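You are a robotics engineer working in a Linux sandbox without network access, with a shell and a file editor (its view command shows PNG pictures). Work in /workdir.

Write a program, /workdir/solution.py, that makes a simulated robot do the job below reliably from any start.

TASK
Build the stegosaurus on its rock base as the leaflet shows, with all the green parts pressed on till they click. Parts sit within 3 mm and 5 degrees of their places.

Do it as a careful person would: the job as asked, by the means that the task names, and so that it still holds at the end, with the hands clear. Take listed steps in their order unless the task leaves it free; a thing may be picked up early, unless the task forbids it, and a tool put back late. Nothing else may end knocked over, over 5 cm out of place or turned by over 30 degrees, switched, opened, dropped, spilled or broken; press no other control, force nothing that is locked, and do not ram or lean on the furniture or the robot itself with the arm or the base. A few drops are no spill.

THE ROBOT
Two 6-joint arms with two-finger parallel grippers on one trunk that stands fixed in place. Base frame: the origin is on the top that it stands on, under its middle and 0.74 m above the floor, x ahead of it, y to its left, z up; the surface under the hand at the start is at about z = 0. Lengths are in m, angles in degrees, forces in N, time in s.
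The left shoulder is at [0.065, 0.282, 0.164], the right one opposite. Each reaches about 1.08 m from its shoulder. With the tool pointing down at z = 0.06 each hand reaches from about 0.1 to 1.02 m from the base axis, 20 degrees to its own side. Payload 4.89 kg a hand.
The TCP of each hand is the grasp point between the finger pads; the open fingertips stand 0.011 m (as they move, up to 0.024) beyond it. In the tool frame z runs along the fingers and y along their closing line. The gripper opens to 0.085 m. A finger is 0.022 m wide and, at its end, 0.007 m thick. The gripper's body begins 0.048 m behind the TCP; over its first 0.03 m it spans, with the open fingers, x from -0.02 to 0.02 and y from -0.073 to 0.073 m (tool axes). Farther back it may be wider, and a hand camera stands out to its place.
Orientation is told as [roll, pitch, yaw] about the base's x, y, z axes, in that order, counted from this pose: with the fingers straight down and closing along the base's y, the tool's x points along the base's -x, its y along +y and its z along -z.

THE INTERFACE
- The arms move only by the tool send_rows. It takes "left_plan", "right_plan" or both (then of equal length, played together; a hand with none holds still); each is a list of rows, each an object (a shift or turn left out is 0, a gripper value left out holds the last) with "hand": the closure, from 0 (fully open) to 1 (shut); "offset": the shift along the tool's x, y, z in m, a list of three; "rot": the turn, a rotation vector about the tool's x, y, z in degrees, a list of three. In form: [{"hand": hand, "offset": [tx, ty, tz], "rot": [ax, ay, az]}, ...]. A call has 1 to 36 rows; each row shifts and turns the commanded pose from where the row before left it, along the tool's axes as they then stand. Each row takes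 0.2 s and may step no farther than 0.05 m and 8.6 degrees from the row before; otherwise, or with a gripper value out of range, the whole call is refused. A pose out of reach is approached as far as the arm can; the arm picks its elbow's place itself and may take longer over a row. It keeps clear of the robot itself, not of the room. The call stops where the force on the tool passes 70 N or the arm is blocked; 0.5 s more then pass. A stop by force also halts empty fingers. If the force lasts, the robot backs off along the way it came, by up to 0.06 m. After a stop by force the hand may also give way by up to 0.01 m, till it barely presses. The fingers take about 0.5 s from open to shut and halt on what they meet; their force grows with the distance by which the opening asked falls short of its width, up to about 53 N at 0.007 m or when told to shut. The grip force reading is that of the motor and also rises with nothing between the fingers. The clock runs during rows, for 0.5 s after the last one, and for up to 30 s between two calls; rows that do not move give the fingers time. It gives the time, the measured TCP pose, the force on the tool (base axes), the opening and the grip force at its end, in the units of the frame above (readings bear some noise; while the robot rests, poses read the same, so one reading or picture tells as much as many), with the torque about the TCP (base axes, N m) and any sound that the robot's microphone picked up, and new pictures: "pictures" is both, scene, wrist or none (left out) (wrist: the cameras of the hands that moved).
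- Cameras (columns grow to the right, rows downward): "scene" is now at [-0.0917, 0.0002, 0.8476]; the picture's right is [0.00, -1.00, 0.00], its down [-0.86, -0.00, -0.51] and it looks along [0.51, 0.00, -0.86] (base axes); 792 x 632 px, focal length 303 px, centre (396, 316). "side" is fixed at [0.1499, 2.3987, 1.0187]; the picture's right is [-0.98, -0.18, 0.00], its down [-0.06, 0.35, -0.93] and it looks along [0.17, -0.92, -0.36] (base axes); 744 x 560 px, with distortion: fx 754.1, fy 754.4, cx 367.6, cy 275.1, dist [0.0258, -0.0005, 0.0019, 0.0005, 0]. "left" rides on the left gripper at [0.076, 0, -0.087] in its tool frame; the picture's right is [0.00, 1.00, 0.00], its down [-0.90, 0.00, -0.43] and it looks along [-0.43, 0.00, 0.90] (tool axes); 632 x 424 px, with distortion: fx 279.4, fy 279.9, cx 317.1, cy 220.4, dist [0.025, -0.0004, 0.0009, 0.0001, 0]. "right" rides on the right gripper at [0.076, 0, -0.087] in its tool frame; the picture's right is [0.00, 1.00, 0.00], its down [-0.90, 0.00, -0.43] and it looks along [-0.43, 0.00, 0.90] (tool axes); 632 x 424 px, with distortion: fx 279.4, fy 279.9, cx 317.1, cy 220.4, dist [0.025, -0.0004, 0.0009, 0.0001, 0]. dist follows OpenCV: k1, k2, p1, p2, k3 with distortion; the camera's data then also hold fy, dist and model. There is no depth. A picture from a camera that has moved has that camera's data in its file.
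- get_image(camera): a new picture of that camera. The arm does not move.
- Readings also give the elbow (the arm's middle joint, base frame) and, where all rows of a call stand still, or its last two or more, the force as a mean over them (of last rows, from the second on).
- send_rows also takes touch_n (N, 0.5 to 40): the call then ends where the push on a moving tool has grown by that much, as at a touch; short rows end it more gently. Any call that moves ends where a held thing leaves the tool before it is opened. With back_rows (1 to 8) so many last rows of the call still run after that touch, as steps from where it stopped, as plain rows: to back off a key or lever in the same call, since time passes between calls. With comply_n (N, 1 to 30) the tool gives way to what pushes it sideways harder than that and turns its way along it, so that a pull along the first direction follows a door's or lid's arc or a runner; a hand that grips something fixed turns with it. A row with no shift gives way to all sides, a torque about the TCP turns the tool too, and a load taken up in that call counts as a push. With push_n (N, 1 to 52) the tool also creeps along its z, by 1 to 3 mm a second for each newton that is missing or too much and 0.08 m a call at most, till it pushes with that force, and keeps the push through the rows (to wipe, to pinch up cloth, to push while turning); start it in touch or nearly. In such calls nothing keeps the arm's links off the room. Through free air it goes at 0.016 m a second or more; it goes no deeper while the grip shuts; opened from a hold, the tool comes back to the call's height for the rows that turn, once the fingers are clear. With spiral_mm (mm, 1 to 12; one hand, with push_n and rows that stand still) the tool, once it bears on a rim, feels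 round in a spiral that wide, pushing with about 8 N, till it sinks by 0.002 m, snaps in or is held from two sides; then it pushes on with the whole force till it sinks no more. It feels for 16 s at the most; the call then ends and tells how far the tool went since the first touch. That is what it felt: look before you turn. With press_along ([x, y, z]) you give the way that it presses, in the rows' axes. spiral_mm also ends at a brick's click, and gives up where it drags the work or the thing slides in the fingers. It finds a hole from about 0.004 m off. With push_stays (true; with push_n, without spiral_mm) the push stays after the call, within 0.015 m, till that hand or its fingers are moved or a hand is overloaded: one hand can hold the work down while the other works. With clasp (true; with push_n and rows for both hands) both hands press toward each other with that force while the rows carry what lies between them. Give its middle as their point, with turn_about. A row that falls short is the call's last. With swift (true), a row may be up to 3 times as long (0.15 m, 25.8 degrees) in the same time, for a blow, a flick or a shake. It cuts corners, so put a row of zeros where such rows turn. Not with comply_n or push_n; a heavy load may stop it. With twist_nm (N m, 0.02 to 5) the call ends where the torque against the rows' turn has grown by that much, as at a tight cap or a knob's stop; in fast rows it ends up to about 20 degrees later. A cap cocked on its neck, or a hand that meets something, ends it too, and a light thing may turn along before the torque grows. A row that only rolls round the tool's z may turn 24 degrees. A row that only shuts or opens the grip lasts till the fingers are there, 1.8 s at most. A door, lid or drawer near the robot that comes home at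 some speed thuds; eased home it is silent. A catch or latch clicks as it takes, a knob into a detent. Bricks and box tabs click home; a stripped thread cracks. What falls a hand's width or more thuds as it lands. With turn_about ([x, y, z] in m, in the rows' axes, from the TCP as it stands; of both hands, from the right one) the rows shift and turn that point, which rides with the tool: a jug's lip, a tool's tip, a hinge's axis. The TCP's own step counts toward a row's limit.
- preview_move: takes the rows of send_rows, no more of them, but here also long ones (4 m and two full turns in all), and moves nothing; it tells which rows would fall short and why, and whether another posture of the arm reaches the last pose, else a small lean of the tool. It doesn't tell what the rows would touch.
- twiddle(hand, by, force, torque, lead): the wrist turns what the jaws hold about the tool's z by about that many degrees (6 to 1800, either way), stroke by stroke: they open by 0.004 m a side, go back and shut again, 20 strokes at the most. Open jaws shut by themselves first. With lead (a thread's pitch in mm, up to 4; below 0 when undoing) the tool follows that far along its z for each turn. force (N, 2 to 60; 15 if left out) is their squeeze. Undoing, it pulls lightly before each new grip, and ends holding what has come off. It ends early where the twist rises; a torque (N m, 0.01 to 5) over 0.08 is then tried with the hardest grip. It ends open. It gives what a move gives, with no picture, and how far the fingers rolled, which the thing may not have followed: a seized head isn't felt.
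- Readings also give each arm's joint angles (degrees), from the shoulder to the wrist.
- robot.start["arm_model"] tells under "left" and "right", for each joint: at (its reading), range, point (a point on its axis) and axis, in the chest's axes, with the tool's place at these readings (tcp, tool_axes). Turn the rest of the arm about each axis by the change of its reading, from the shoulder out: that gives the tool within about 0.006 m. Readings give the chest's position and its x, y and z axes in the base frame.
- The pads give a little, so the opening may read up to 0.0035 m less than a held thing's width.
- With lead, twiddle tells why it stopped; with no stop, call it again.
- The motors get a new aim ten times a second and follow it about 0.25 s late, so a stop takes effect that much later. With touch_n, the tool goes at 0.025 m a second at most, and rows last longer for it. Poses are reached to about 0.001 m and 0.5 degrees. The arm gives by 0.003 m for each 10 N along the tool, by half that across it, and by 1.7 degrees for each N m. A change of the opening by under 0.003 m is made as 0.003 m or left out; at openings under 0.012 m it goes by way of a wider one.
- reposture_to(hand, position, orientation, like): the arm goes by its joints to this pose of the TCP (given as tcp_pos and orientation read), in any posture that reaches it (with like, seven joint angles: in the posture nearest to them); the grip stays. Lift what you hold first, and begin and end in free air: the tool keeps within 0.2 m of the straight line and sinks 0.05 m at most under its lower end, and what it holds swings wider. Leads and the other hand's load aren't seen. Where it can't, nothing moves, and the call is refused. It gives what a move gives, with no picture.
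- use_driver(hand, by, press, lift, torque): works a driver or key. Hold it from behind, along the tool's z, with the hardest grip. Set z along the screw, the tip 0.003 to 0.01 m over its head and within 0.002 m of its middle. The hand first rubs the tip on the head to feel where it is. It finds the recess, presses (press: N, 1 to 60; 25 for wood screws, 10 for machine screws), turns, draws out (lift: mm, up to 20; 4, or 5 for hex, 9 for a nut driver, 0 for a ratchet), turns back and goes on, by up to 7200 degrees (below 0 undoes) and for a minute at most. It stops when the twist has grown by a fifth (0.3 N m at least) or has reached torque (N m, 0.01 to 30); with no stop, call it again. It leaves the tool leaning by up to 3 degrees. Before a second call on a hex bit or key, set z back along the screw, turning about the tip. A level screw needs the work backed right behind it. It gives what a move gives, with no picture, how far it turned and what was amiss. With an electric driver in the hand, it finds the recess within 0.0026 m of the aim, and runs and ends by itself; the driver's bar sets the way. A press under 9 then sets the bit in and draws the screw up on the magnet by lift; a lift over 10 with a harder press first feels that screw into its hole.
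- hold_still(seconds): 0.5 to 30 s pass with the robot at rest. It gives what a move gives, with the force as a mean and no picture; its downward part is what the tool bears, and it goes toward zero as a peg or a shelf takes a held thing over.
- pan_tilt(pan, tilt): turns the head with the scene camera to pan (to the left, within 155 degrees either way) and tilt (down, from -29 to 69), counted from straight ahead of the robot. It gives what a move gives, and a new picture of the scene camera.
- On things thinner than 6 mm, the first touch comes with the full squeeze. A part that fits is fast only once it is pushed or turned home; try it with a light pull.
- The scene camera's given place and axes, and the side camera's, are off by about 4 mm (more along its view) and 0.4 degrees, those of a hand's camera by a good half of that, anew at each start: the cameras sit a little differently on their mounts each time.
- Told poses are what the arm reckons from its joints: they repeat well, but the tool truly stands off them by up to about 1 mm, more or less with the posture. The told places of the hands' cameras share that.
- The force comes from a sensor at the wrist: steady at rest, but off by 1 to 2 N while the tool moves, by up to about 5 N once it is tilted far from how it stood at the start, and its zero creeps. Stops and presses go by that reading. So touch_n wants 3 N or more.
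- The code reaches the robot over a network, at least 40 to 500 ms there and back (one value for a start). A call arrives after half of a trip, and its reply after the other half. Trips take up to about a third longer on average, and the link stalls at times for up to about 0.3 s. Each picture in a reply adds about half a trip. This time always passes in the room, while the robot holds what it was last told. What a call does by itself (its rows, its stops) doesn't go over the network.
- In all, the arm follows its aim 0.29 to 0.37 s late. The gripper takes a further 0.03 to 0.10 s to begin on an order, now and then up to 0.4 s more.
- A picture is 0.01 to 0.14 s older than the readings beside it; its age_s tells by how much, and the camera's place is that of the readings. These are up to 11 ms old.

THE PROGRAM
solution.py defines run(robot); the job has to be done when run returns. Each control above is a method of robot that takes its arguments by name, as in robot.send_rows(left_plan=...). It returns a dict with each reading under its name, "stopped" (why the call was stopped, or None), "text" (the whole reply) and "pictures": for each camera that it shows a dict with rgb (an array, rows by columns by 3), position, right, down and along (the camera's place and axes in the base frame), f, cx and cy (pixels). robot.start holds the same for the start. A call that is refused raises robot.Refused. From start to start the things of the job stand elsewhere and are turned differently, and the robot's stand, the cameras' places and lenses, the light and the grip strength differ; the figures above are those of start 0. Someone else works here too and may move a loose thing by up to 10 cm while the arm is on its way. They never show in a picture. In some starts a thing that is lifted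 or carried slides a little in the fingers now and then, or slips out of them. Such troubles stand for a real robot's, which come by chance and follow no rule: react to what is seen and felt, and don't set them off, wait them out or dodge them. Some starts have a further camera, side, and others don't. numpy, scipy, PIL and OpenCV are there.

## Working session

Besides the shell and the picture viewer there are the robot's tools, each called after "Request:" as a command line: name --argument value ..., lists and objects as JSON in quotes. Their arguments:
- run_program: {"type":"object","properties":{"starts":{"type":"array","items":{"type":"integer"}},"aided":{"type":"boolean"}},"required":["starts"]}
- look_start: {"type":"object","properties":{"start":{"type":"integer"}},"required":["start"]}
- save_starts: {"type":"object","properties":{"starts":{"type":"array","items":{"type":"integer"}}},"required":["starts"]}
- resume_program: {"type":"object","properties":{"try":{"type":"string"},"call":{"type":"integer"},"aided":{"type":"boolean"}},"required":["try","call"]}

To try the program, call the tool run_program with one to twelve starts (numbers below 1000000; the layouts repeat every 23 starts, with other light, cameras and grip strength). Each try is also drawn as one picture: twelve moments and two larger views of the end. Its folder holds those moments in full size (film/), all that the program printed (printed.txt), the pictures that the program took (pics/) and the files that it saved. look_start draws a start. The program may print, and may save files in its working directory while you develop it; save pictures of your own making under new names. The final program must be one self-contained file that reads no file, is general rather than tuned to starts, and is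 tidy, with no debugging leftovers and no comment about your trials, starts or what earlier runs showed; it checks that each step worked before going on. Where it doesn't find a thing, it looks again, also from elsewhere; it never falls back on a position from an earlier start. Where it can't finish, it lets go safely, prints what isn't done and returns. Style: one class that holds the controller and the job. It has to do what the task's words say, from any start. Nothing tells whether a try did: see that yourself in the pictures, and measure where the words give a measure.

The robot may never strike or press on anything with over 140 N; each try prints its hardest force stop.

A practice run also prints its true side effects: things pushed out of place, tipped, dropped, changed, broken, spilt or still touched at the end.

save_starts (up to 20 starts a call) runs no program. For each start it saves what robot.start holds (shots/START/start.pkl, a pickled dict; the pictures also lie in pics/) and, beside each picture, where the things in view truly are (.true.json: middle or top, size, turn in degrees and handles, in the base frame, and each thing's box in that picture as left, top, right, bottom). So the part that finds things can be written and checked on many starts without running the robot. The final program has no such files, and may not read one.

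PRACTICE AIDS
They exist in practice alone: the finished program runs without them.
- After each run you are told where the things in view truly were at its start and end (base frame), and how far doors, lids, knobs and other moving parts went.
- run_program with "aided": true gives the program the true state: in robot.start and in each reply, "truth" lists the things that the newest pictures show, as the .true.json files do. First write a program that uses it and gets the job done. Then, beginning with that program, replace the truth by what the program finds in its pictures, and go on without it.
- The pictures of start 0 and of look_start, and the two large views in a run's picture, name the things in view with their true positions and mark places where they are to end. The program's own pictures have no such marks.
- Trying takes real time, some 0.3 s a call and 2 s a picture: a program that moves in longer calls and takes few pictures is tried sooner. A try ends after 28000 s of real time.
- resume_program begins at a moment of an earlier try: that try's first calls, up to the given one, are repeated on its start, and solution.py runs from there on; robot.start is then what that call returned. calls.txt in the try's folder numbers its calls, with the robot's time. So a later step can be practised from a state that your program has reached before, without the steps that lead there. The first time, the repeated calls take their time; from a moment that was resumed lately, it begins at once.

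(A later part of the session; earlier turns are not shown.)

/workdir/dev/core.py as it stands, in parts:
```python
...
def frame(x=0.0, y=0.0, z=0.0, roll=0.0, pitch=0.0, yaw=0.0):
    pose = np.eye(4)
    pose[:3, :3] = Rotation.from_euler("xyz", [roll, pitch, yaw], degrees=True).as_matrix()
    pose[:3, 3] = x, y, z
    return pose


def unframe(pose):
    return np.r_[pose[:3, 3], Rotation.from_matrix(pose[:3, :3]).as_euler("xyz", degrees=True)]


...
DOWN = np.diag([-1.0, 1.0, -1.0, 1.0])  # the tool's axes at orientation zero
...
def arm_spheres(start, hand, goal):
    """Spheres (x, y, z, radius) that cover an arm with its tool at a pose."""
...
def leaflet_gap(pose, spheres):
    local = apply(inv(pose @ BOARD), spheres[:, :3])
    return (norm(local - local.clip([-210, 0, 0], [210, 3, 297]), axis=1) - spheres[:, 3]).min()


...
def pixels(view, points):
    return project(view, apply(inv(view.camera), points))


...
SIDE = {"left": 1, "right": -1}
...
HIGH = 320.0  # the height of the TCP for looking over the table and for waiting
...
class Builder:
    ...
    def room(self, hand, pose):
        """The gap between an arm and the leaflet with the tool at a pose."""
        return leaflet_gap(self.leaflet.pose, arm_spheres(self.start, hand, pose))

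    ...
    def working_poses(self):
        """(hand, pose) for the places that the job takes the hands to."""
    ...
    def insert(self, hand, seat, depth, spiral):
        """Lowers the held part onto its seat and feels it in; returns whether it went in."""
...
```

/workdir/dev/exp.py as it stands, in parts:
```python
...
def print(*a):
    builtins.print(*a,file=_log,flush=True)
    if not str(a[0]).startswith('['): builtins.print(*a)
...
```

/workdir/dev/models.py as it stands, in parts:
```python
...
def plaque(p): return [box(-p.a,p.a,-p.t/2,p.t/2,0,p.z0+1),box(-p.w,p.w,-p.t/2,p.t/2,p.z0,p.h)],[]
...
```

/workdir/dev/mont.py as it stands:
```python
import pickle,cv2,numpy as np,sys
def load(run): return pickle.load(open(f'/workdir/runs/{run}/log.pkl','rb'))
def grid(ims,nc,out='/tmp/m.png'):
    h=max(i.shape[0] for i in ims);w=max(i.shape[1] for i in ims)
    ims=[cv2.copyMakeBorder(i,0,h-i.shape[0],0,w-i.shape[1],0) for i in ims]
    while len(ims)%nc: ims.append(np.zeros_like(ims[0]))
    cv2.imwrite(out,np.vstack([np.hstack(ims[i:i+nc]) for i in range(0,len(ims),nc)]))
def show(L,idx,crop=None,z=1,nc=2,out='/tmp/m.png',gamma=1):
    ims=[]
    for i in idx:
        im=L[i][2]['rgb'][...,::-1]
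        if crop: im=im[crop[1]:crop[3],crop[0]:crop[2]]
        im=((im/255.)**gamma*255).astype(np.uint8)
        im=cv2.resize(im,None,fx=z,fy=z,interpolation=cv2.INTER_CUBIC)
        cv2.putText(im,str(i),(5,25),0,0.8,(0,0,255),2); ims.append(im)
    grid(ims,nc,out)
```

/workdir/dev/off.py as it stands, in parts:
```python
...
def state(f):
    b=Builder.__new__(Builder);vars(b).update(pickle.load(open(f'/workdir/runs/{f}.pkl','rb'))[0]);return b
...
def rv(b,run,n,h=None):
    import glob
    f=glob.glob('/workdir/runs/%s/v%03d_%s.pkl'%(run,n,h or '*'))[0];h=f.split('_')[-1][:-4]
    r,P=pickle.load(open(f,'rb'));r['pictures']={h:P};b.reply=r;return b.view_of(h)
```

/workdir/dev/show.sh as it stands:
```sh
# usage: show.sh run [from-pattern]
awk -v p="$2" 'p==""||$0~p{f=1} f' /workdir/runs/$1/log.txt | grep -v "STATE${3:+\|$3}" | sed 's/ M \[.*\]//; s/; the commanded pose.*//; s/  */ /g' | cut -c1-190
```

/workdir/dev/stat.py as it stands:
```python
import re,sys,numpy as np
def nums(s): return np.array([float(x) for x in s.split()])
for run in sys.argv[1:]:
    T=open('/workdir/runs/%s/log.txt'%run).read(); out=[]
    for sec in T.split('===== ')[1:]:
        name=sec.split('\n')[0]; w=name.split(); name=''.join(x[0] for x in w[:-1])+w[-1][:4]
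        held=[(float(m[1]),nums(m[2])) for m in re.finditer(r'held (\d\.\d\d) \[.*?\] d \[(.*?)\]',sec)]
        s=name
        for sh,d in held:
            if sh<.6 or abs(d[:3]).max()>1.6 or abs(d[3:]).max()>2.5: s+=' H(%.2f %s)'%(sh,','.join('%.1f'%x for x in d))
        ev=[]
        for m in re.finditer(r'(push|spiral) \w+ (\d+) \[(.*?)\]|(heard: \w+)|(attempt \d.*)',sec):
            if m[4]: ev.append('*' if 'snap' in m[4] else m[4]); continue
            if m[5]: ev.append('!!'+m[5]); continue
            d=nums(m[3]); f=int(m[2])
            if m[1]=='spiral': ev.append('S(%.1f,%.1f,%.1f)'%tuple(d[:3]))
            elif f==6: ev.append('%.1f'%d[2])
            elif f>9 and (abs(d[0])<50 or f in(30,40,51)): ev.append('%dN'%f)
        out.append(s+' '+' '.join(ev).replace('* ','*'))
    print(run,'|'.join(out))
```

```bash
cd /workdir; sh dev/show.sh 027_start5 "===== yellow neck" "agree" | head -75; echo; sh dev/show.sh 027_start8 "===== belly" "stock" | head -32
```

```text
[708 1459] ===== yellow neck plate
[710 1464] best rack 0.76 [533.43 277.11 1.37 0.53 -0.15 98.57] d [ 0.13 0.26 0.12 -0.03 -0.01 0. ]
[711 1464] grasp (0, 19) gap 7.4
[712 1468] fit yellow plate 0.89 [511.6 222.94 4.59 0.23 0.01 98.7 ] d [-0.36 -0.39 -1.32 -0. 0.05 0.22] 
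[715 1473] closed left w 5 open 4.8 off [ 0.4 -0.3 -0.72 -0.3 -0.2 -0. ]
[721 1480] DROP yellow neck plate 45.24166543536961
yellow neck plate, attempt 1: forced drop
[729 1496] STANDUP
[735 1510] STRAY yellow plate [512.09 235. 86.94] 0.09 [513.4 232.74 13.99 -0. -0.01 63.92]
[741 1526] STRAY yellow plate [571.66 231.09 12. ] 0.86 [571.35 231.83 6.6 0.61 -12.48 -81.2 ]
[742 1526] PINCH [571.35 231.83 6.6 0.61 -12.48 -81.2 ] tool [570.3 236.35 38.66 0.6 0. -81.07] 5 hold [ 2.41 0. 32.31 0. 12.48 0. ]
[746 1535] closed left w 5 open 4.8 off [-0.39 0.23 0.47 -0. 0.1 0.13]
[747 1536] SETDOWN left
[751 1546] TEXT left stopped in row 10 (left hand): the force on the tool changed by as much as was asked
[752 1548] push left 1 [ 128.54 -161.33 -84.01 0.12 0.12 -27.99] F [1.1, -0.1, -0.1] open 4.8
[754 1552] set [619.78 30.04 1.03 0.12 0.12 90.3 ]
[760 1564] STRAY yellow plate [619.82 30.08 18.23] 0.84 [619.79 30.07 0.18 0.03 0. 90.17]
[764 1574] best neck 0.73 [ 519.91 -124.34 73.59 -0.14 0.04 118.29] d [ 0.09 -0.11 -1.18 -0.04 0.29 -0.18]
[769 1584] grasp (0, 19) gap 58.9
[771 1588] fit yellow plate 0.90 [619.83 30.04 0.22 0.2 0.07 90.43] d [-0.02 -0.04 0.05 0.2 0.07 0.26] 
[774 1594] closed left w 5 open 4.8 off [ 0.14 -0.68 0.01 -0.1 0.3 0.13]
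[778 1601] fit yellow plate held 0.99 [ -0.68 0.56 38.15 -179.69 -0.31 -0.14] d [-0.32 -0. 0.02 0. -0.06 0.01] 
[778 1601] best neck 0.82 [ 520.07 -124.26 74.67 -0.12 -0.04 118.49] d [-0. -0.18 1.07 0.02 -0.08 0.2 ]
[781 1611] push left 6 [-0.75 -0.23 -0.61 -0.09 -0.09 -0.16] F [-0.3, 0.9, 6.7] open 4.8
[782 1613] push left 1 [-0.3 -0.24 -0.61 -0.09 -0.09 -0.16] F [0.4, 0.4, 2.4] open 4.8
[785 1618] best neck 0.85 [ 520.07 -124.4 74.16 -0.14 -0.11 118.71] d [-0.12 0.07 -0.51 -0.02 -0.08 0.21]
[785 1618] fit yellow plate 0.93 [ 525.71 -134.99 88.33 0.02 0.01 117.94] d [ 0. 0.14 0.33 0.02 0.01 -0.77] 
[785 1618] ===== yellow tail plate
[787 1623] best rack 0.67 [534.32 277.47 1.38 0.6 -0.13 98.35] d [ 0.22 -0.94 0.02 0.08 0.02 -0.23]
[789 1625] best rack 0.72 [534.07 277.61 1.09 0.6 0.11 98.37] d [ 0.17 0.22 -0.3 -0. 0.24 0.02]
[791 1628] best rack 0.64 [535.32 277.56 1.45 0.6 -0.16 98.6 ] d [-0.23 -1.23 0.37 -0.01 -0.27 0.24]
yellow tail plate, attempt 1: no yellow plate is to be seen in the rack
[799 1642] STANDUP
[805 1655] STRAY yellow plate [535.51 277.54 18.65] 0.00 [536.77 276.87 0. 0. -0. 97.84]
[811 1672] STRAY yellow plate [539.59 178.38 12. ] 0.71 [544.56 164.98 14.88 -90.63 0.04 25.12]
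[812 1672] PINCH [544.56 164.98 14.88 -90.63 0.04 25.12] tool [544.95 164.18 37.41 -0.04 0. -64.88] 10 hold [ -0. -22.52 -1.14 180. 89.37 90. ]
[816 1682] closed left w 10 open 10.0 off [-0.35 0.55 -0.29 0.06 -0. -0.08]
[817 1683] HANDOVER
[825 1698] closed right w 5 open 5.2 off [ 0.03 0.35 -0.69 -0.57 0.01 0.05]
[829 1707] handed
[829 1707] SETDOWN right
[833 1715] TEXT right stopped in row 9 (right hand): the force on the tool changed by as much as was asked
[834 1717] push right 1 [ 99.93 -161.38 -87.62 -0.13 0.24 -28.38] F [0.3, 0.6, 0.2] open 4.8
[836 1720] set [619.93 29.99 1.04 -0.13 0.24 90.12]
[844 1738] STRAY yellow plate [619.89 30.06 18.24] 0.86 [619.65 30.79 0.11 -0.04 -0. 90.09]
[848 1748] best neck 0.68 [ 519.87 -123.73 73.41 -0.07 -0.03 118.29] d [ 0.68 -0.14 -0.75 0.07 0.08 -0.42]
[853 1755] grasp (0, 19) gap 58.9
[855 1759] fit yellow plate 0.92 [619.6 30.82 0.43 -0.08 0.01 90.48] d [ 0.03 0.05 0.32 -0.08 0.01 0.39] 
[858 1764] closed left w 5 open 4.8 off [-0.32 0.02 -0.38 0. -0.2 -0.22]
[862 1771] fit yellow plate held 0.98 [ 0.13 -0.01 38.54 179.9 -0.13 0.25] d [-0.33 0.01 0.03 -0.01 0.32 -0.03] 
[862 1771] best tail 0.85 [451.95 0.5 74.16 -0.09 -0.12 118.1 ] d [-0.42 0.94 0.16 -0.09 -0.12 -0.19]
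[865 1781] push left 6 [-0.43 -0.6 0.56 0.1 0.23 0.06] F [-0.9, -1.4, 4.7] open 4.8
[866 1784] push left 1 [-0.16 -0.56 0.56 0.1 0.03 0.06] F [-0.3, -0.6, 2.7] open 4.8
[869 1789] best tail 0.90 [452.09 0.79 74.41 -0.28 -0.25 118.06] d [ 0.19 -0.26 0.24 -0.19 -0.13 -0.04]
[869 1789] fit yellow plate 0.95 [445.11 14.79 88.35 -0. 0. 117.96] d [-0.36 -0.43 0.35 -0. 0. -0.1 ] 
[869 1789] ===== pink tail plate
[871 1793] best rack 0.67 [535.21 277.4 1.25 0.6 -0.2 98.64] d [-0.14 0.13 -0.19 0. -0.04 0.04]
[872 1793] grasp (0, 19) gap 7.6
[873 1797] fit pink plate 0.81 [556.29 331.44 5.14 -0.63 -0.3 99.36] d [ 0.01 -0.12 -0.2 0.01 -0.03 0.18] 
[876 1802] closed left w 5 open 5.2 off [ 0.58 -0.05 0.02 -0.4 -0.2 -0.14]
[882 1810] DROP pink tail plate 54.45905203924208
pink tail plate, attempt 1: forced drop
[890 1826] STANDUP
[896 1839] STRAY pink plate [560.34 318.11 94.6 ] 0.10 [553.95 307.45 17.83 0.69 72.33 76.63]
[902 1856] STRAY pink plate [553.71 365.95 12. ] 0.86 [555.81 376.75 30.36 179.13 -52.83 -85.33]
[903 1856] PINCH [555.81 376.75 30.36 179.13 -52.83 -85.33] tool [556.39 371.06 50.35 0.56 20. 94.17] 5 hold [ 19.38 0. -7.53 -180. 32.83 -180. ]
[907 1870] closed left w 5 open 5.2 off [ 0.2 0.6 -0.19 -0.03 -0.2 -0.03]
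[908 1872] HANDOVER
[916 1886] closed right w 5 open 4.0 off [-0.05 0.21 0.52 0.19 0.14 -0.15]
[920 1895] handed
[920 1895] SETDOWN right
[924 1906] TEXT right stopped in row 9 (right hand): the force on the tool changed by as much as was asked
[925 1908] push right 1 [ -69.61 -162.35 -87.2 0.1 -0.27 151.93] F [1.9, 1.4, 0.5] open 4.0
[927 1912] set [620.41 29.63 1. 0.1 -0.27 -89.97]
[935 1930] STRAY pink plate [620.38 29.7 15.65] 0.84 [620.52 28.97 0.11 -0.01 -0.01 -89.38]

[179 323] ===== belly
[182 326] grasp (0, 70) gap 11.3
[183 328] fit belly 0.71 [ 521.32 -320.13 -0.65 -0.18 -0.69 97.02] d [ 0.41 -0.06 -0.69 -0.14 -0.41 -0. ] 
[183 328] fit belly agree 0.74 [ 521.33 -320.08 -0.8 -0.26 -0.83 97.02] d [ 0.05 -0.02 -0.15 -0.08 -0.14 -0. ] 
[186 333] closed right w 56 open 58.0 off [ 0.07 0.01 -0.4 0.3 -0.2 0.32]
[192 340] DROP belly 57.19287165338878
belly, attempt 1: forced drop
[198 347] STANDUP
[204 358] STRAY belly [ 518.89 -312.67 95.59] 0.79 [ 528.35 -309.74 0.1 -0.07 0.14 94.74]
[204 358] fit belly agree 0.87 [ 528.33 -309.51 0.28 -0.04 -0.08 94.82] d [ 0.23 0.01 0.18 0.03 -0.22 0.09] 
[204 358] fit belly agree 0.91 [ 528.2 -310.05 0.54 -0.14 0.25 94.76] d [-0.3 0.18 0.44 -0.07 0.11 0.03] 
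[204 358] fit belly agree 0.78 [ 528.48 -310.08 0.33 -0.01 0.04 94.63] d [-0.35 -0.1 0.23 0.06 -0.1 -0.1 ] 
[205 358] grasp (0, 70) gap 18.9
[207 365] fit belly 0.49 [ 528.17 -310.12 0.58 -0.08 0.15 94.81] d [-0.36 0.21 0.48 -0.08 0.15 0.07] 
[207 365] fit belly agree 0.09 [ 528.22 -310.13 0.59 -0.08 0.15 94.76] d [-0.02 -0.05 0.01 0.01 -0. -0.05] 
belly, attempt 2: the belly is no longer where it was
[213 372] STANDUP
[219 384] STRAY belly [ 528.15 -310.08 15.58] 0.09 [ 529.04 -309.85 -0.05 0.01 0.03 95.15]
[225 399] STRAY belly [ 591.8 -264.19 12. ] 0.76 [ 583.76 -255.89 -0.04 0.05 0.07 95.74]
[225 399] fit belly agree 0.85 [ 583.79 -255.74 0.23 0.25 -0.14 95.66] d [ 0.15 -0.04 0.27 0.2 -0.22 -0.08] 
[225 399] fit belly agree 0.84 [ 583.51 -256.2 0.43 -0.05 0.06 95.85] d [-0.28 0.28 0.47 -0.1 -0.01 0.11] 
[225 399] fit belly agree 0.83 [ 583.93 -256.37 0.26 0.16 -0.03 95.7 ] d [-0.49 -0.12 0.3 0.11 -0.11 -0.04] 
[226 399] grasp (0, 70) gap 66.5
[228 406] fit belly 0.74 [ 583.74 -255.82 -0.11 0.26 0.02 95.69] d [ 0.07 0.02 -0.07 0.26 0.02 -0.05] 
[228 406] fit belly agree 0.70 [ 583.75 -256.12 -0.25 0.2 -0.22 95.72] d [-0.29 0.01 -0.14 -0.06 -0.24 0.03] 
[231 410] closed right w 56 open 58.0 off [-0.3 -0.16 -0.26 0.4 -0.3 0.19]
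[235 415] fit belly held 0.70 [ 0.61 0.12 27.88 -179.67 0.35 179.78] d [-0.16 -0.27 -0.07 -0.34 -0.67 0.04] 
[235 415] best base 0.73 [455.42 -33.02 0.23 -0.29 0.26 102.66] d [-0.49 -0.98 1.38 0.02 -0.06 0.23]
[238 422] push right 6 [ 0.39 0.01 -0.01 -0.07 -0.15 0.37] F [-1.8, -4.0, 6.0] open 58.0
[239 424] push right 1 [ 0.46 0.01 0.3 -0.17 0.15 0.37] F [-0.4, -3.0, 0.2] open 58.0
[242 428] best base 0.74 [454.93 -33.11 -0.66 -0.34 0.15 102.63] d [ 0.02 0.5 -0.89 -0.05 -0.11 -0.03]
[242 428] fit belly 0.74 [454.83 -32.72 50.61 -0.26 0.2 102.93] d [ 0.4 0.01 0.61 -0.26 0.2 0.3 ] 
```

```bash
cd /workdir; for r in 0 5 8 17; do echo == $r; grep -h "DROP\|STRAY\|PINCH\|HANDOVER\|  set \|leant\|attempt [2-9]" runs/027_start$r/log.txt | sed 's/  */ /g; s/\[ /[/g; s/\.[0-9]*\([] ]\)/\1/g; s/^\[[0-9 ]*\] *//' | cut -c1-120 | head -60; done; python3 dev/stat.py 027_start0 027_start5 027_start8 027_start17 | cut -c1-1500
```

```text
== 0
DROP plaque 58.02758989526891
STRAY plaque [579 203 94] 0 [580 212 24 -180 -0 -80 ]
STRAY plaque [555 175 12 ] 0 [544 185 19 0 -64 29]
STRAY plaque [527 201 12 ] 0 [523 193 26 48 -89 -124]
STRAY plaque [569 259 12 ] 0 [570 261 25 83 89 8]
STRAY plaque [528 171 12 ] 0 [520 199 26 1 -89 96]
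STRAY plaque [579 229 12 ] 0 [580 210 24 180 0 99]
STRAY plaque [529 248 12 ] 0 [499 265 26 -72 89 -123 ]
STRAY plaque [586 136 12 ] 0 [586 107 2 90 -0 121]
PINCH [586 107 2 90 -0 121] tool [597 114 21 0 0 31] 52 hold [0 19 12 180 -89 90 ]
HANDOVER
set [410 29 0 -0 -0 89]
STRAY plaque [410 29 12] 0 [410 29 0 -0 0 -90]
DROP second front leg 42.4262901162533
STRAY thin leg [590 -263 88] 0 [617 -266 8 -89 0 155]
PINCH [617 -266 8 -89 0 155] tool [602 -303 25 0 45 -106] 22 hold [-1 -17 39 -12 -44 98]
set [619 90 -0 0 -0 -90]
STRAY thin leg [619 90 21] 0 [619 89 0 -0 -0 -89]
DROP first hind leg 56.4160829244541
STRAY thick leg [504 -479 103] 0 [503 -478 14 -0 0 93 ]
STRAY thick leg [481 -376 12 ] 0 [490 -359 10 89 0 -35 ]
PINCH [490 -359 10 89 0 -35 ] tool [470 -398 25 -0 45 -100] 32 hold [6 15 43 -33 -39 -67]
set [409 0 0 -0 0 -179]
STRAY thick leg [409 0 21] 0 [410 0 0 0 0 0]
DROP head 31.095681580012677
STRAY head [313 -442 41] 0 [306 -429 0 0 0 102]
DROP red plate 54.24276897213613
STRAY red plate [563 323 100 ] 0 [566 307 42 179 -53 -97]
PINCH [566 307 42 179 -53 -97] tool [565 302 42 0 -0 82] 5 hold [3 0 3 180 53 180 ]
HANDOVER
set [440 89 0 -0 -0 90]
red plate, attempt 2: a place is out of the right hand's reach
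red plate, attempt 3: a place is out of the right hand's reach
red plate, attempt 4: a place is out of the right hand's reach
red plate, attempt 5: a place is out of the right hand's reach
red plate, attempt 6: a place is out of the right hand's reach
red plate, attempt 7: the right hand fell short
== 5
DROP plaque 58.94291753244081
STRAY plaque [572 195 96] 0 [578 177 24 180 0 98]
STRAY plaque [568 230 12 ] 0 [570 206 33 -0 -64 105]
STRAY plaque [616 206 12 ] 0 [637 222 2 -90 0 68]
PINCH [637 222 2 -90 0 68] tool [625 227 21 -0 0 -21] 52 hold [-0 -18 13 -180 89 90 ]
HANDOVER
set [620 30 1 0 0 89]
STRAY plaque [620 30 13 ] 0 [620 30 -0 -0 0 89]
DROP first front leg 59.61911422905924
STRAY thin leg [608 -387 105] 0 [611 -398 88 -11 31 84]
STRAY thin leg [648 -372 12 ] 0 [632 -372 8 90 -0 90 ]
PINCH [632 -372 8 90 -0 90 ] tool [670 -370 25 0 45 8] 22 hold [1 17 37 -12 -44 -81]
set [619 30 0 0 0 179 ]
STRAY thin leg [619 30 22] 0 [620 29 0 0 -0 -179]
DROP second front leg 59.02902062285365
STRAY thin leg [622 -298 102] 0 [623 -268 -0 -0 0 16]
DROP second hind leg 36.43391284148863
STRAY thick leg [650 -333 82] 0 [637 -353 9 90 0 -90]
PINCH [637 -353 9 90 0 -90] tool [596 -353 25 -0 45 179] 34 hold [-0 15 41 0 -45 -90 ]
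set [619 30 1 -0 0 -179]
STRAY thick leg [619 30 22] 0 [619 29 0 0 0 -179]
DROP belly 39.86216437900815
STRAY belly [536 -385 78 ] 0 [534 -384 14 -0 0 91]
STRAY belly [463 -404 12 ] 0 [471 -418 30 179 -0 95]
PINCH [471 -418 30 179 -0 95] tool [471 -424 30 -0 45 95] 54 hold [-5 0 0 180 -45 -0 ]
HANDOVER
set [619 30 -0 -0 0 90]
STRAY belly [619 30 14] 0 [619 30 0 0 0 89]
DROP tail 51.5605217838859
STRAY tail [396 208 64] 0 [408 137 -0 0 0 113]
DROP red plate 48.94311008865183
STRAY red plate [562 273 94] 0 [569 272 14 90 -0 158 ]
PINCH [569 272 14 90 -0 158 ] tool [583 299 36 -0 0 31] 30 hold [-3 21 29 90 -53 179 ]
HANDOVER
set [620 29 0 0 0 90]
STRAY red plate [620 30 24] 0 [619 29 0 -0 -0 90]
DROP yellow neck plate 45.24166543536961
STRAY yellow plate [512 235 86] 0 [513 232 13 -0 -0 63]
STRAY yellow plate [571 231 12 ] 0 [571 231 6 0 -12 -81 ]
PINCH [571 231 6 0 -12 -81 ] tool [570 236 38 0 0 -81] 5 hold [2 0 32 0 12 0 ]
set [619 30 1 0 0 90 ]
STRAY yellow plate [619 30 18] 0 [619 30 0 0 0 90]
STRAY yellow plate [535 277 18] 0 [536 276 0 0 -0 97]
STRAY yellow plate [539 178 12 ] 0 [544 164 14 -90 0 25]
PINCH [544 164 14 -90 0 25] tool [544 164 37 -0 0 -64] 10 hold [-0 -22 -1 180 89 90 ]
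HANDOVER
set [619 29 1 -0 0 90]
STRAY yellow plate [619 30 18] 0 [619 30 0 -0 -0 90]
DROP pink tail plate 54.45905203924208
STRAY pink plate [560 318 94 ] 0 [553 307 17 0 72 76]
STRAY pink plate [553 365 12 ] 0 [555 376 30 179 -52 -85]
PINCH [555 376 30 179 -52 -85] tool [556 371 50 0 20 94] 5 hold [19 0 -7 -180 32 -180 ]
HANDOVER
set [620 29 1 0 -0 -89]
STRAY pink plate [620 29 15] 0 [620 28 0 -0 -0 -89]
== 8
DROP second hind leg 48.415415260876884
STRAY thick leg [641 -423 95] 0 [633 -410 80 41 -12 43]
STRAY thick leg [572 -449 12 ] 0 [564 -431 9 -90 -0 -155]
PINCH [564 -431 9 -90 -0 -155] tool [585 -468 25 -0 -45 130] 33 hold [-3 -15 42 22 42 -74]
set [619 0 0 0 -0 -0]
STRAY thick leg [619 0 22] 0 [619 0 -0 0 0 -0]
DROP belly 57.19287165338878
STRAY belly [518 -312 95] 0 [528 -309 0 -0 0 94]
belly, attempt 2: the belly is no longer where it was
STRAY belly [528 -310 15] 0 [529 -309 -0 0 0 95]
STRAY belly [591 -264 12 ] 0 [583 -255 -0 0 0 95]
DROP back 38.09886946827508
STRAY back [438 -314 78] 0 [432 -296 29 -130 -0 148]
PINCH [432 -296 29 -130 -0 148] tool [423 -328 38 40 0 -31] 37 hold [-9 -27 18 -90 0 -179]
HANDOVER
set [620 0 -0 -0 0 90]
STRAY back [620 0 17] 0 [620 0 -0 -0 -0 -90]
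DROP tail 39.002880841853184
STRAY tail [380 224 53] 0 [387 160 0 0 0 95]
DROP front orange plate 55.805436552594614
STRAY orange plate [504 344 101] 0 [499 339 18 0 -69 -108]
PINCH [499 339 18 0 -69 -108] tool [507 364 44 0 -20 -108] 5 hold [15 0 33 -0 49 -0 ]
set [620 -0 1 -0 -0 89]
STRAY orange plate [620 -0 22] 0 [620 0 1 0 -0 90 ]
DROP inner spike 36.67040380729384
STRAY spike [581 390 78] 0 [591 402 15 -84 88 -92]
PINCH [591 402 15 -84 88 -92] tool [590 402 38 -1 -0 -8 ] 8 hold [-22 -0 -0 0 -89 -0 ]
HANDOVER
set [620 0 -0 0 -0 90]
STRAY spike [620 0 17] 0 [623 2 1 -0 -0 -88]
== 17
DROP first front leg 33.42240831406369
STRAY thin leg [602 -247 78] 0 [616 -236 10 -154 89 -49]
PINCH [616 -236 10 -154 89 -49] tool [608 -204 25 -0 45 105] 17 hold [-14 -0 32 -0 -45 0 ]
set [619 29 0 0 -0 89]
STRAY thin leg [619 29 22] 0 [619 29 -0 0 -0 90]
DROP second front leg 46.481218757650716
STRAY thin leg [623 -321 68] 0 [623 -323 -0 -0 0 -84]
DROP belly 31.3936491196729
STRAY belly [533 -374 70] 0 [538 -400 0 0 0 105]
DROP back 39.079900056802074
STRAY back [436 -330 78] 0 [437 -330 13 0 -0 75]
STRAY back [488 -338 12 ] 0 [478 -336 29 130 -0 48]
PINCH [478 -336 29 130 -0 48] tool [508 -350 38 -40 0 -131] 37 hold [9 27 18 90 0 179]
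HANDOVER
set [470 -269 7 0 0 -89]
STRAY back [469 -269 26] 0 [458 -272 -0 -0 -0 86]
DROP head 52.643417943125115
STRAY head [426 -464 81] 0 [427 -450 14 0 0 85]
STRAY head [435 -393 12 ] 0 [446 -385 19 180 -0 21 ]
PINCH [446 -385 19 180 -0 21 ] tool [445 -386 34 -1 -44 -159] 24 hold [-0 1 -14 178 45 -178]
HANDOVER
set [439 -256 0 0 0 89]
STRAY head [439 -270 10] 0 [439 -255 -0 -0 -0 89]
DROP hind orange plate 41.07972746586171
STRAY orange plate [465 128 90] 0 [464 126 14 -0 0 80]
STRAY orange plate [427 151 12 ] 0 [409 133 2 -89 -0 -40]
PINCH [409 133 2 -89 -0 -40] tool [422 150 27 -0 20 -167] 25 hold [-1 -24 20 -114 48 148]
TEXT left the left forearm leant on something, up to 10 N
HANDOVER
set [440 -269 1 0 0 89]
STRAY orange plate [440 -269 21] 0 [440 -269 0 -0 0 89]
hind orange plate, attempt 2: the fingers did not get hold of the orange plate
STRAY orange plate [440 -269 21 ] 0 [440 -269 0 -0 0 90]
hind orange plate, attempt 3: the fingers did not get hold of the orange plate
STRAY orange plate [440 -269 21] 0 [440 -269 0 -0 -0 90]
hind orange plate, attempt 4: the fingers did not get hold of the orange plate
STRAY orange plate [440 -269 21] 0 [440 -269 0 -0 0 89]
hind orange plate, attempt 5: the fingers did not get hold of the orange plate
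STRAY orange plate [440 -269 21] 0 [440 -269 0 -0 -0 89]
hind orange plate, attempt 6: the fingers did not get hold of the orange plate
STRAY orange plate [440 -269 21 ] 0 [440 -269 0 -0 0 90 ]
hind orange plate, attempt 7: the fingers did not get hold of the orange plate
027_start0 plaq !!attempt 1: forced drop 6.7 S(0.7,0.2,0.7)|ffleg 1.1 *26N|sfleg !!attempt 1: forced drop 0.9 *26N|fhleg !!attempt 1: forced drop 1.5 *26N|shleg 0.9 *26N|bell -0.2|back 0.9 *26N|neck 1.8 *26N|tail 6.1 S(0.4,0.3,1.2) 1.3 26N 30N *40N|head !!attempt 1: forced drop 4.1 S(0.1,-0.1,3.5) *18N|foplat -0.4|rplat !!attempt 1: forced drop !!attempt 2: a place is out of the right hand's reach !!attempt 3: a place is out of the right hand's reach !!attempt 4: a place is out of the right hand's reach !!attempt 5: a place is out of the right hand's reach !!attempt 6: a place is out of the right hand's reach !!attempt 7: the right hand fell short
027_start5 plaq !!attempt 1: forced drop 6.7 S(0.5,-0.9,-0.4)|ffleg !!attempt 1: forced drop 1.5 *26N|sfleg !!attempt 1: forced drop 0.9 *26N|fhleg 1.0 26N *30N|shleg !!attempt 1: forced drop 1.2 26N *30N|bell !!attempt 1: forced drop 0.7|back 0.7 26N *30N|neck 1.3 *26N|tail !!attempt 1: forced drop 0.7 26N 30N *40N|head 6.0 S(-0.1,1.3,5.5) 18N 30N *40N|foplat -1.3|rplat !!attempt 1: forced drop -0.3|hoplat 0.1|pnplat -0.6|ynplat !!attempt 1: forced drop -0.6|ytplat !!attempt 1: no yellow plate is to be seen in the rack 0.6|ptplat !!attempt 1: forced drop 0.2|ispik -0.2|ospik 0.3
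027_start8 plaq 7.1 S(0.9,0.3,-0.4)|ffleg 1.7 *26N|sfleg 1.5 *26N|fhleg 1.1 *26N|shleg !!attempt 1: forced drop 1.6 26N 30N *40N|bell !!attempt 1: forced drop !!attempt 2: the belly is no longer where it was -0.0|back !!attempt 1: forced drop 0.9 26N 30N *40N|neck 2.0 26N 30N *40N|tail !!attempt 1: forced drop 1.0 *26N|head 6.6 S(0.8,0.3,3.8) 18N *30N|foplat !!attempt 1: forced drop -0.9|rplat -0.1|hoplat 11.4 S(0.2,1.3,1.6)|pnplat -0.6|ynplat 0.6|ytplat 1.7|ptplat -0.8|ispik !!attempt 1: forced drop 0.6|ospik H(0.48 -0.6,0.1,0.0,1.4,-0.4,0.2) 10.2 S(-0.1,2.7,-0.1)
027_start17 plaq 7.0 S(-3.0,-1.6,-0.5)|ffleg !!attempt 1: forced drop 2.1 *26N|sfleg !!attempt 1: forced drop 1.8 *26N|fhleg 1.6 *26N|shleg 1.3 26N 30N *40N|bell !!attempt 1: forced drop 0.3|back !!attempt 1: forced drop 1.0 26N 30N *40N|neck 2.0 26N *30N|tail 1.4 *26N|head !!attempt 1: forced drop 5.3 S(0.2,0.5,4.9) 18N *30N|foplat 10.4 S(-0.1,0.7,0.1)|rplat -0.3|hoplat !!attempt 1: forced drop !!attempt 2: the fingers did not get hold of the orange plate !!attempt 3: the fingers did not get hold of the orange plate !!attempt 4: the fingers did not get hold of the orange plate !!attempt 5: the fingers did not get hold of the orange plate !!attempt 6: the fingers did not get hold of the orange plate !!attempt 7: the fingers did not get hold of the orange plate
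```

```bash
cd /workdir; grep "STRAY plaque" runs/027_start0/log.txt runs/027_start5/log.txt | cut -c1-150; python3 - <<'E'
import sys; sys.path.insert(0,'/workdir/dev')
from off import *
import re
ims=[]
for run in ('027_start0','027_start5'):
    b=state(run+'/plaque'); L=[l for l in open(f'runs/{run}/log.txt') if 'STRAY plaque' in l][-1]
    n=int(L[1:].split()[0]); p=[float(x) for x in re.findall(r'\[(.*?)\]',L)[-1].split()]
    for k in (n-4,n-2,n):
        v=rv(b,run,k); c=pixels(v,np.array(p[:3])+(0,0,12)).astype(int)
        im=v.image[c[1]-50:c[1]+50,c[0]-60:c[0]+60,::-1]; ims.append(cv2.resize(((im/255)**.6*255).astype(np.uint8),None,fx=4,fy=4,interpolation=cv2.INTER_CUBIC))
cv2.imwrite('/tmp/m.png',np.vstack([np.hstack(ims[:3]),np.hstack(ims[3:])]))
E
```

```text
runs/027_start0/log.txt:[48 91]   STRAY plaque [579.57 203.49  94.87] 0.29 [ 580.4   212.99   24.21 -180.     -0.    -80.6 ]
runs/027_start0/log.txt:[54 108]   STRAY plaque [555.84 175.96  12.  ] 0.26 [544.25 185.44  19.82   0.   -64.24  29.33]
runs/027_start0/log.txt:[60 124]   STRAY plaque [527.8  201.27  12.  ] 0.31 [ 523.16  193.29   26.01   48.53  -89.99 -124.37]
runs/027_start0/log.txt:[66 141]   STRAY plaque [569.55 259.26  12.  ] 0.20 [570.97 261.95  25.99  83.07  89.99   8.25]
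runs/027_start0/log.txt:[72 158]   STRAY plaque [528.64 171.97  12.  ] 0.25 [520.95 199.44  26.02   1.75 -89.99  96.69]
runs/027_start0/log.txt:[78 174]   STRAY plaque [579.46 229.21  12.  ] 0.28 [580.67 210.79  24.23 180.     0.    99.45]
runs/027_start0/log.txt:[84 191]   STRAY plaque [529.29 248.83  12.  ] 0.21 [ 499.36  265.4    26.    -72.74   89.99 -123.4 ]
runs/027_start0/log.txt:[90 208]   STRAY plaque [586.16 136.01  12.  ] 0.85 [586.39 107.81   2.3   90.05  -0.03 121.43]
runs/027_start0/log.txt:[123 267]   STRAY plaque [410.75  29.62  12.82] 0.82 [410.81  29.29   0.11  -0.03   0.01 -90.69]
runs/027_start5/log.txt:[48 103]   STRAY plaque [572.68 195.76  96.93] 0.30 [578.92 177.32  24.23 180.     0.    98.46]
runs/027_start5/log.txt:[54 122]   STRAY plaque [568.72 230.36  12.  ] 0.21 [570.15 206.44  33.84  -0.06 -64.19 105.65]
runs/027_start5/log.txt:[60 140]   STRAY plaque [616.2  206.18  12.  ] 0.58 [637.77 222.83   2.52 -90.01   0.01  68.35]
runs/027_start5/log.txt:[95 206]   STRAY plaque [620.05  30.32  13.1 ] 0.86 [620.07  30.63  -0.05  -0.03   0.    89.94]
```

View /tmp/m.png

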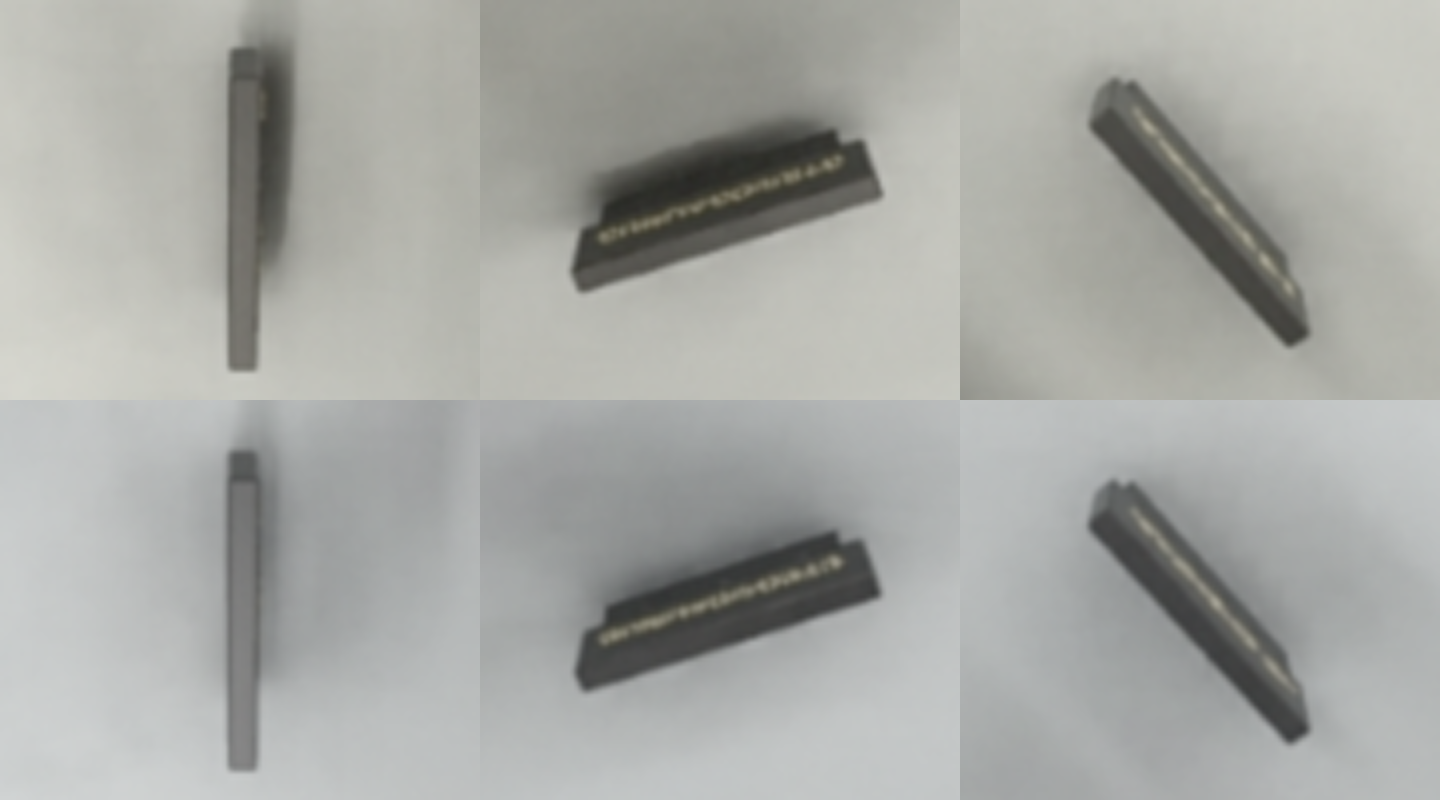

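```bash
cd /workdir; python3 - <<'E'
import sys; sys.path.insert(0,'/workdir/dev')
from off import *
import glob
for f in sorted(glob.glob('runs/02[2-7]*/plaque.pkl')):
    b=state(f[5:-4]); G=[]
    for h,p in b.working_poses():
        S=arm_spheres(b.start,h,p); G.append([leaflet_gap(b.leaflet.pose,S[15*i:15*i+15]) for i in range(7)])
    print(f[5:-11],unframe(b.leaflet.pose)[[0,1,5]],np.min(G,0).round(),'park',[[round(b.room(h,frame(x,SIDE[h]*y,HIGH)@DOWN)) for x,y in ((400,470),(340,460),(500,330))] for h in SIDE])
E
```

```text
022_start12 [290.89   2.99  88.  ] [ 48.  31. 168.  47.  47.  39.  40.] park [[29, 26, 55], [37, 30, 56]]
022_start19 [277.09 -89.    89.5 ] [-12. -42.  82.  43.  -4.  -4.  19.] park [[109, 100, 122], [-26, -31, 11]]
022_start7 [263.43 -63.04  93.  ] [ -8. -37.  99.  46.  -7.  -7.   4.] park [[89, 77, 96], [-27, -25, 11]]
022_start8 [284.  14.  93.] [ 36.  23. 175.  96.  96.  89.  54.] park [[20, 13, 39], [40, 35, 62]]
024_start16 [299.   -7.   90.5] [ 43.  28. 147.  60.  59.  52.  36.] park [[43, 38, 65], [31, 28, 58]]
024_start19 [297.   2.  89.] [ 48.  27. 141.  69.  68.  49.  13.] park [[33, 31, 59], [37, 33, 60]]
024_start20 [286.  -8.  91.] [ 34.  18. 170.  62.  62.  48.  24.] park [[39, 31, 57], [23, 20, 47]]
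024_start8 [288.    8.   93.5] [ 42.  30. 173.  88.  88.  87.  52.] park [[28, 20, 46], [36, 34, 62]]
025_start16 [299.   -7.   90.5] [ 43.  28. 147.  60.  59.  52.  36.] park [[43, 38, 65], [31, 28, 58]]
025_start19 [297.    2.   88.5] [ 48.  28. 176.  71.  71.  61.  38.] park [[33, 31, 60], [38, 33, 59]]
025_start20 [283.  -12.   90.5] [ 30.  14. 172.  64.  64.  51.  27.] park [[41, 33, 58], [18, 14, 42]]
025_start8 [288.    8.   93.5] [ 42.  30. 136.  80.  79.  49.  13.] park [[28, 20, 46], [36, 34, 62]]
027_start0 [341.   76.   88.5] [ 65.  22. 107.  76.  68.  67.  33.] park [[38, 30, 82], [123, 118, 144]]
027_start17 [317.  76.  87.] [ 66.  26. 113.  59.  59.  53.  18.] park [[22, 14, 63], [115, 108, 131]]
027_start5 [319.    0.   83.5] [ 59.  47. 130.  67.  67.  60.  24.] park [[57, 55, 90], [51, 46, 72]]
027_start8 [288.    8.   93.5] [ 42.  30. 173.  88.  88.  87.  52.] park [[28, 20, 46], [36, 34, 62]]
```

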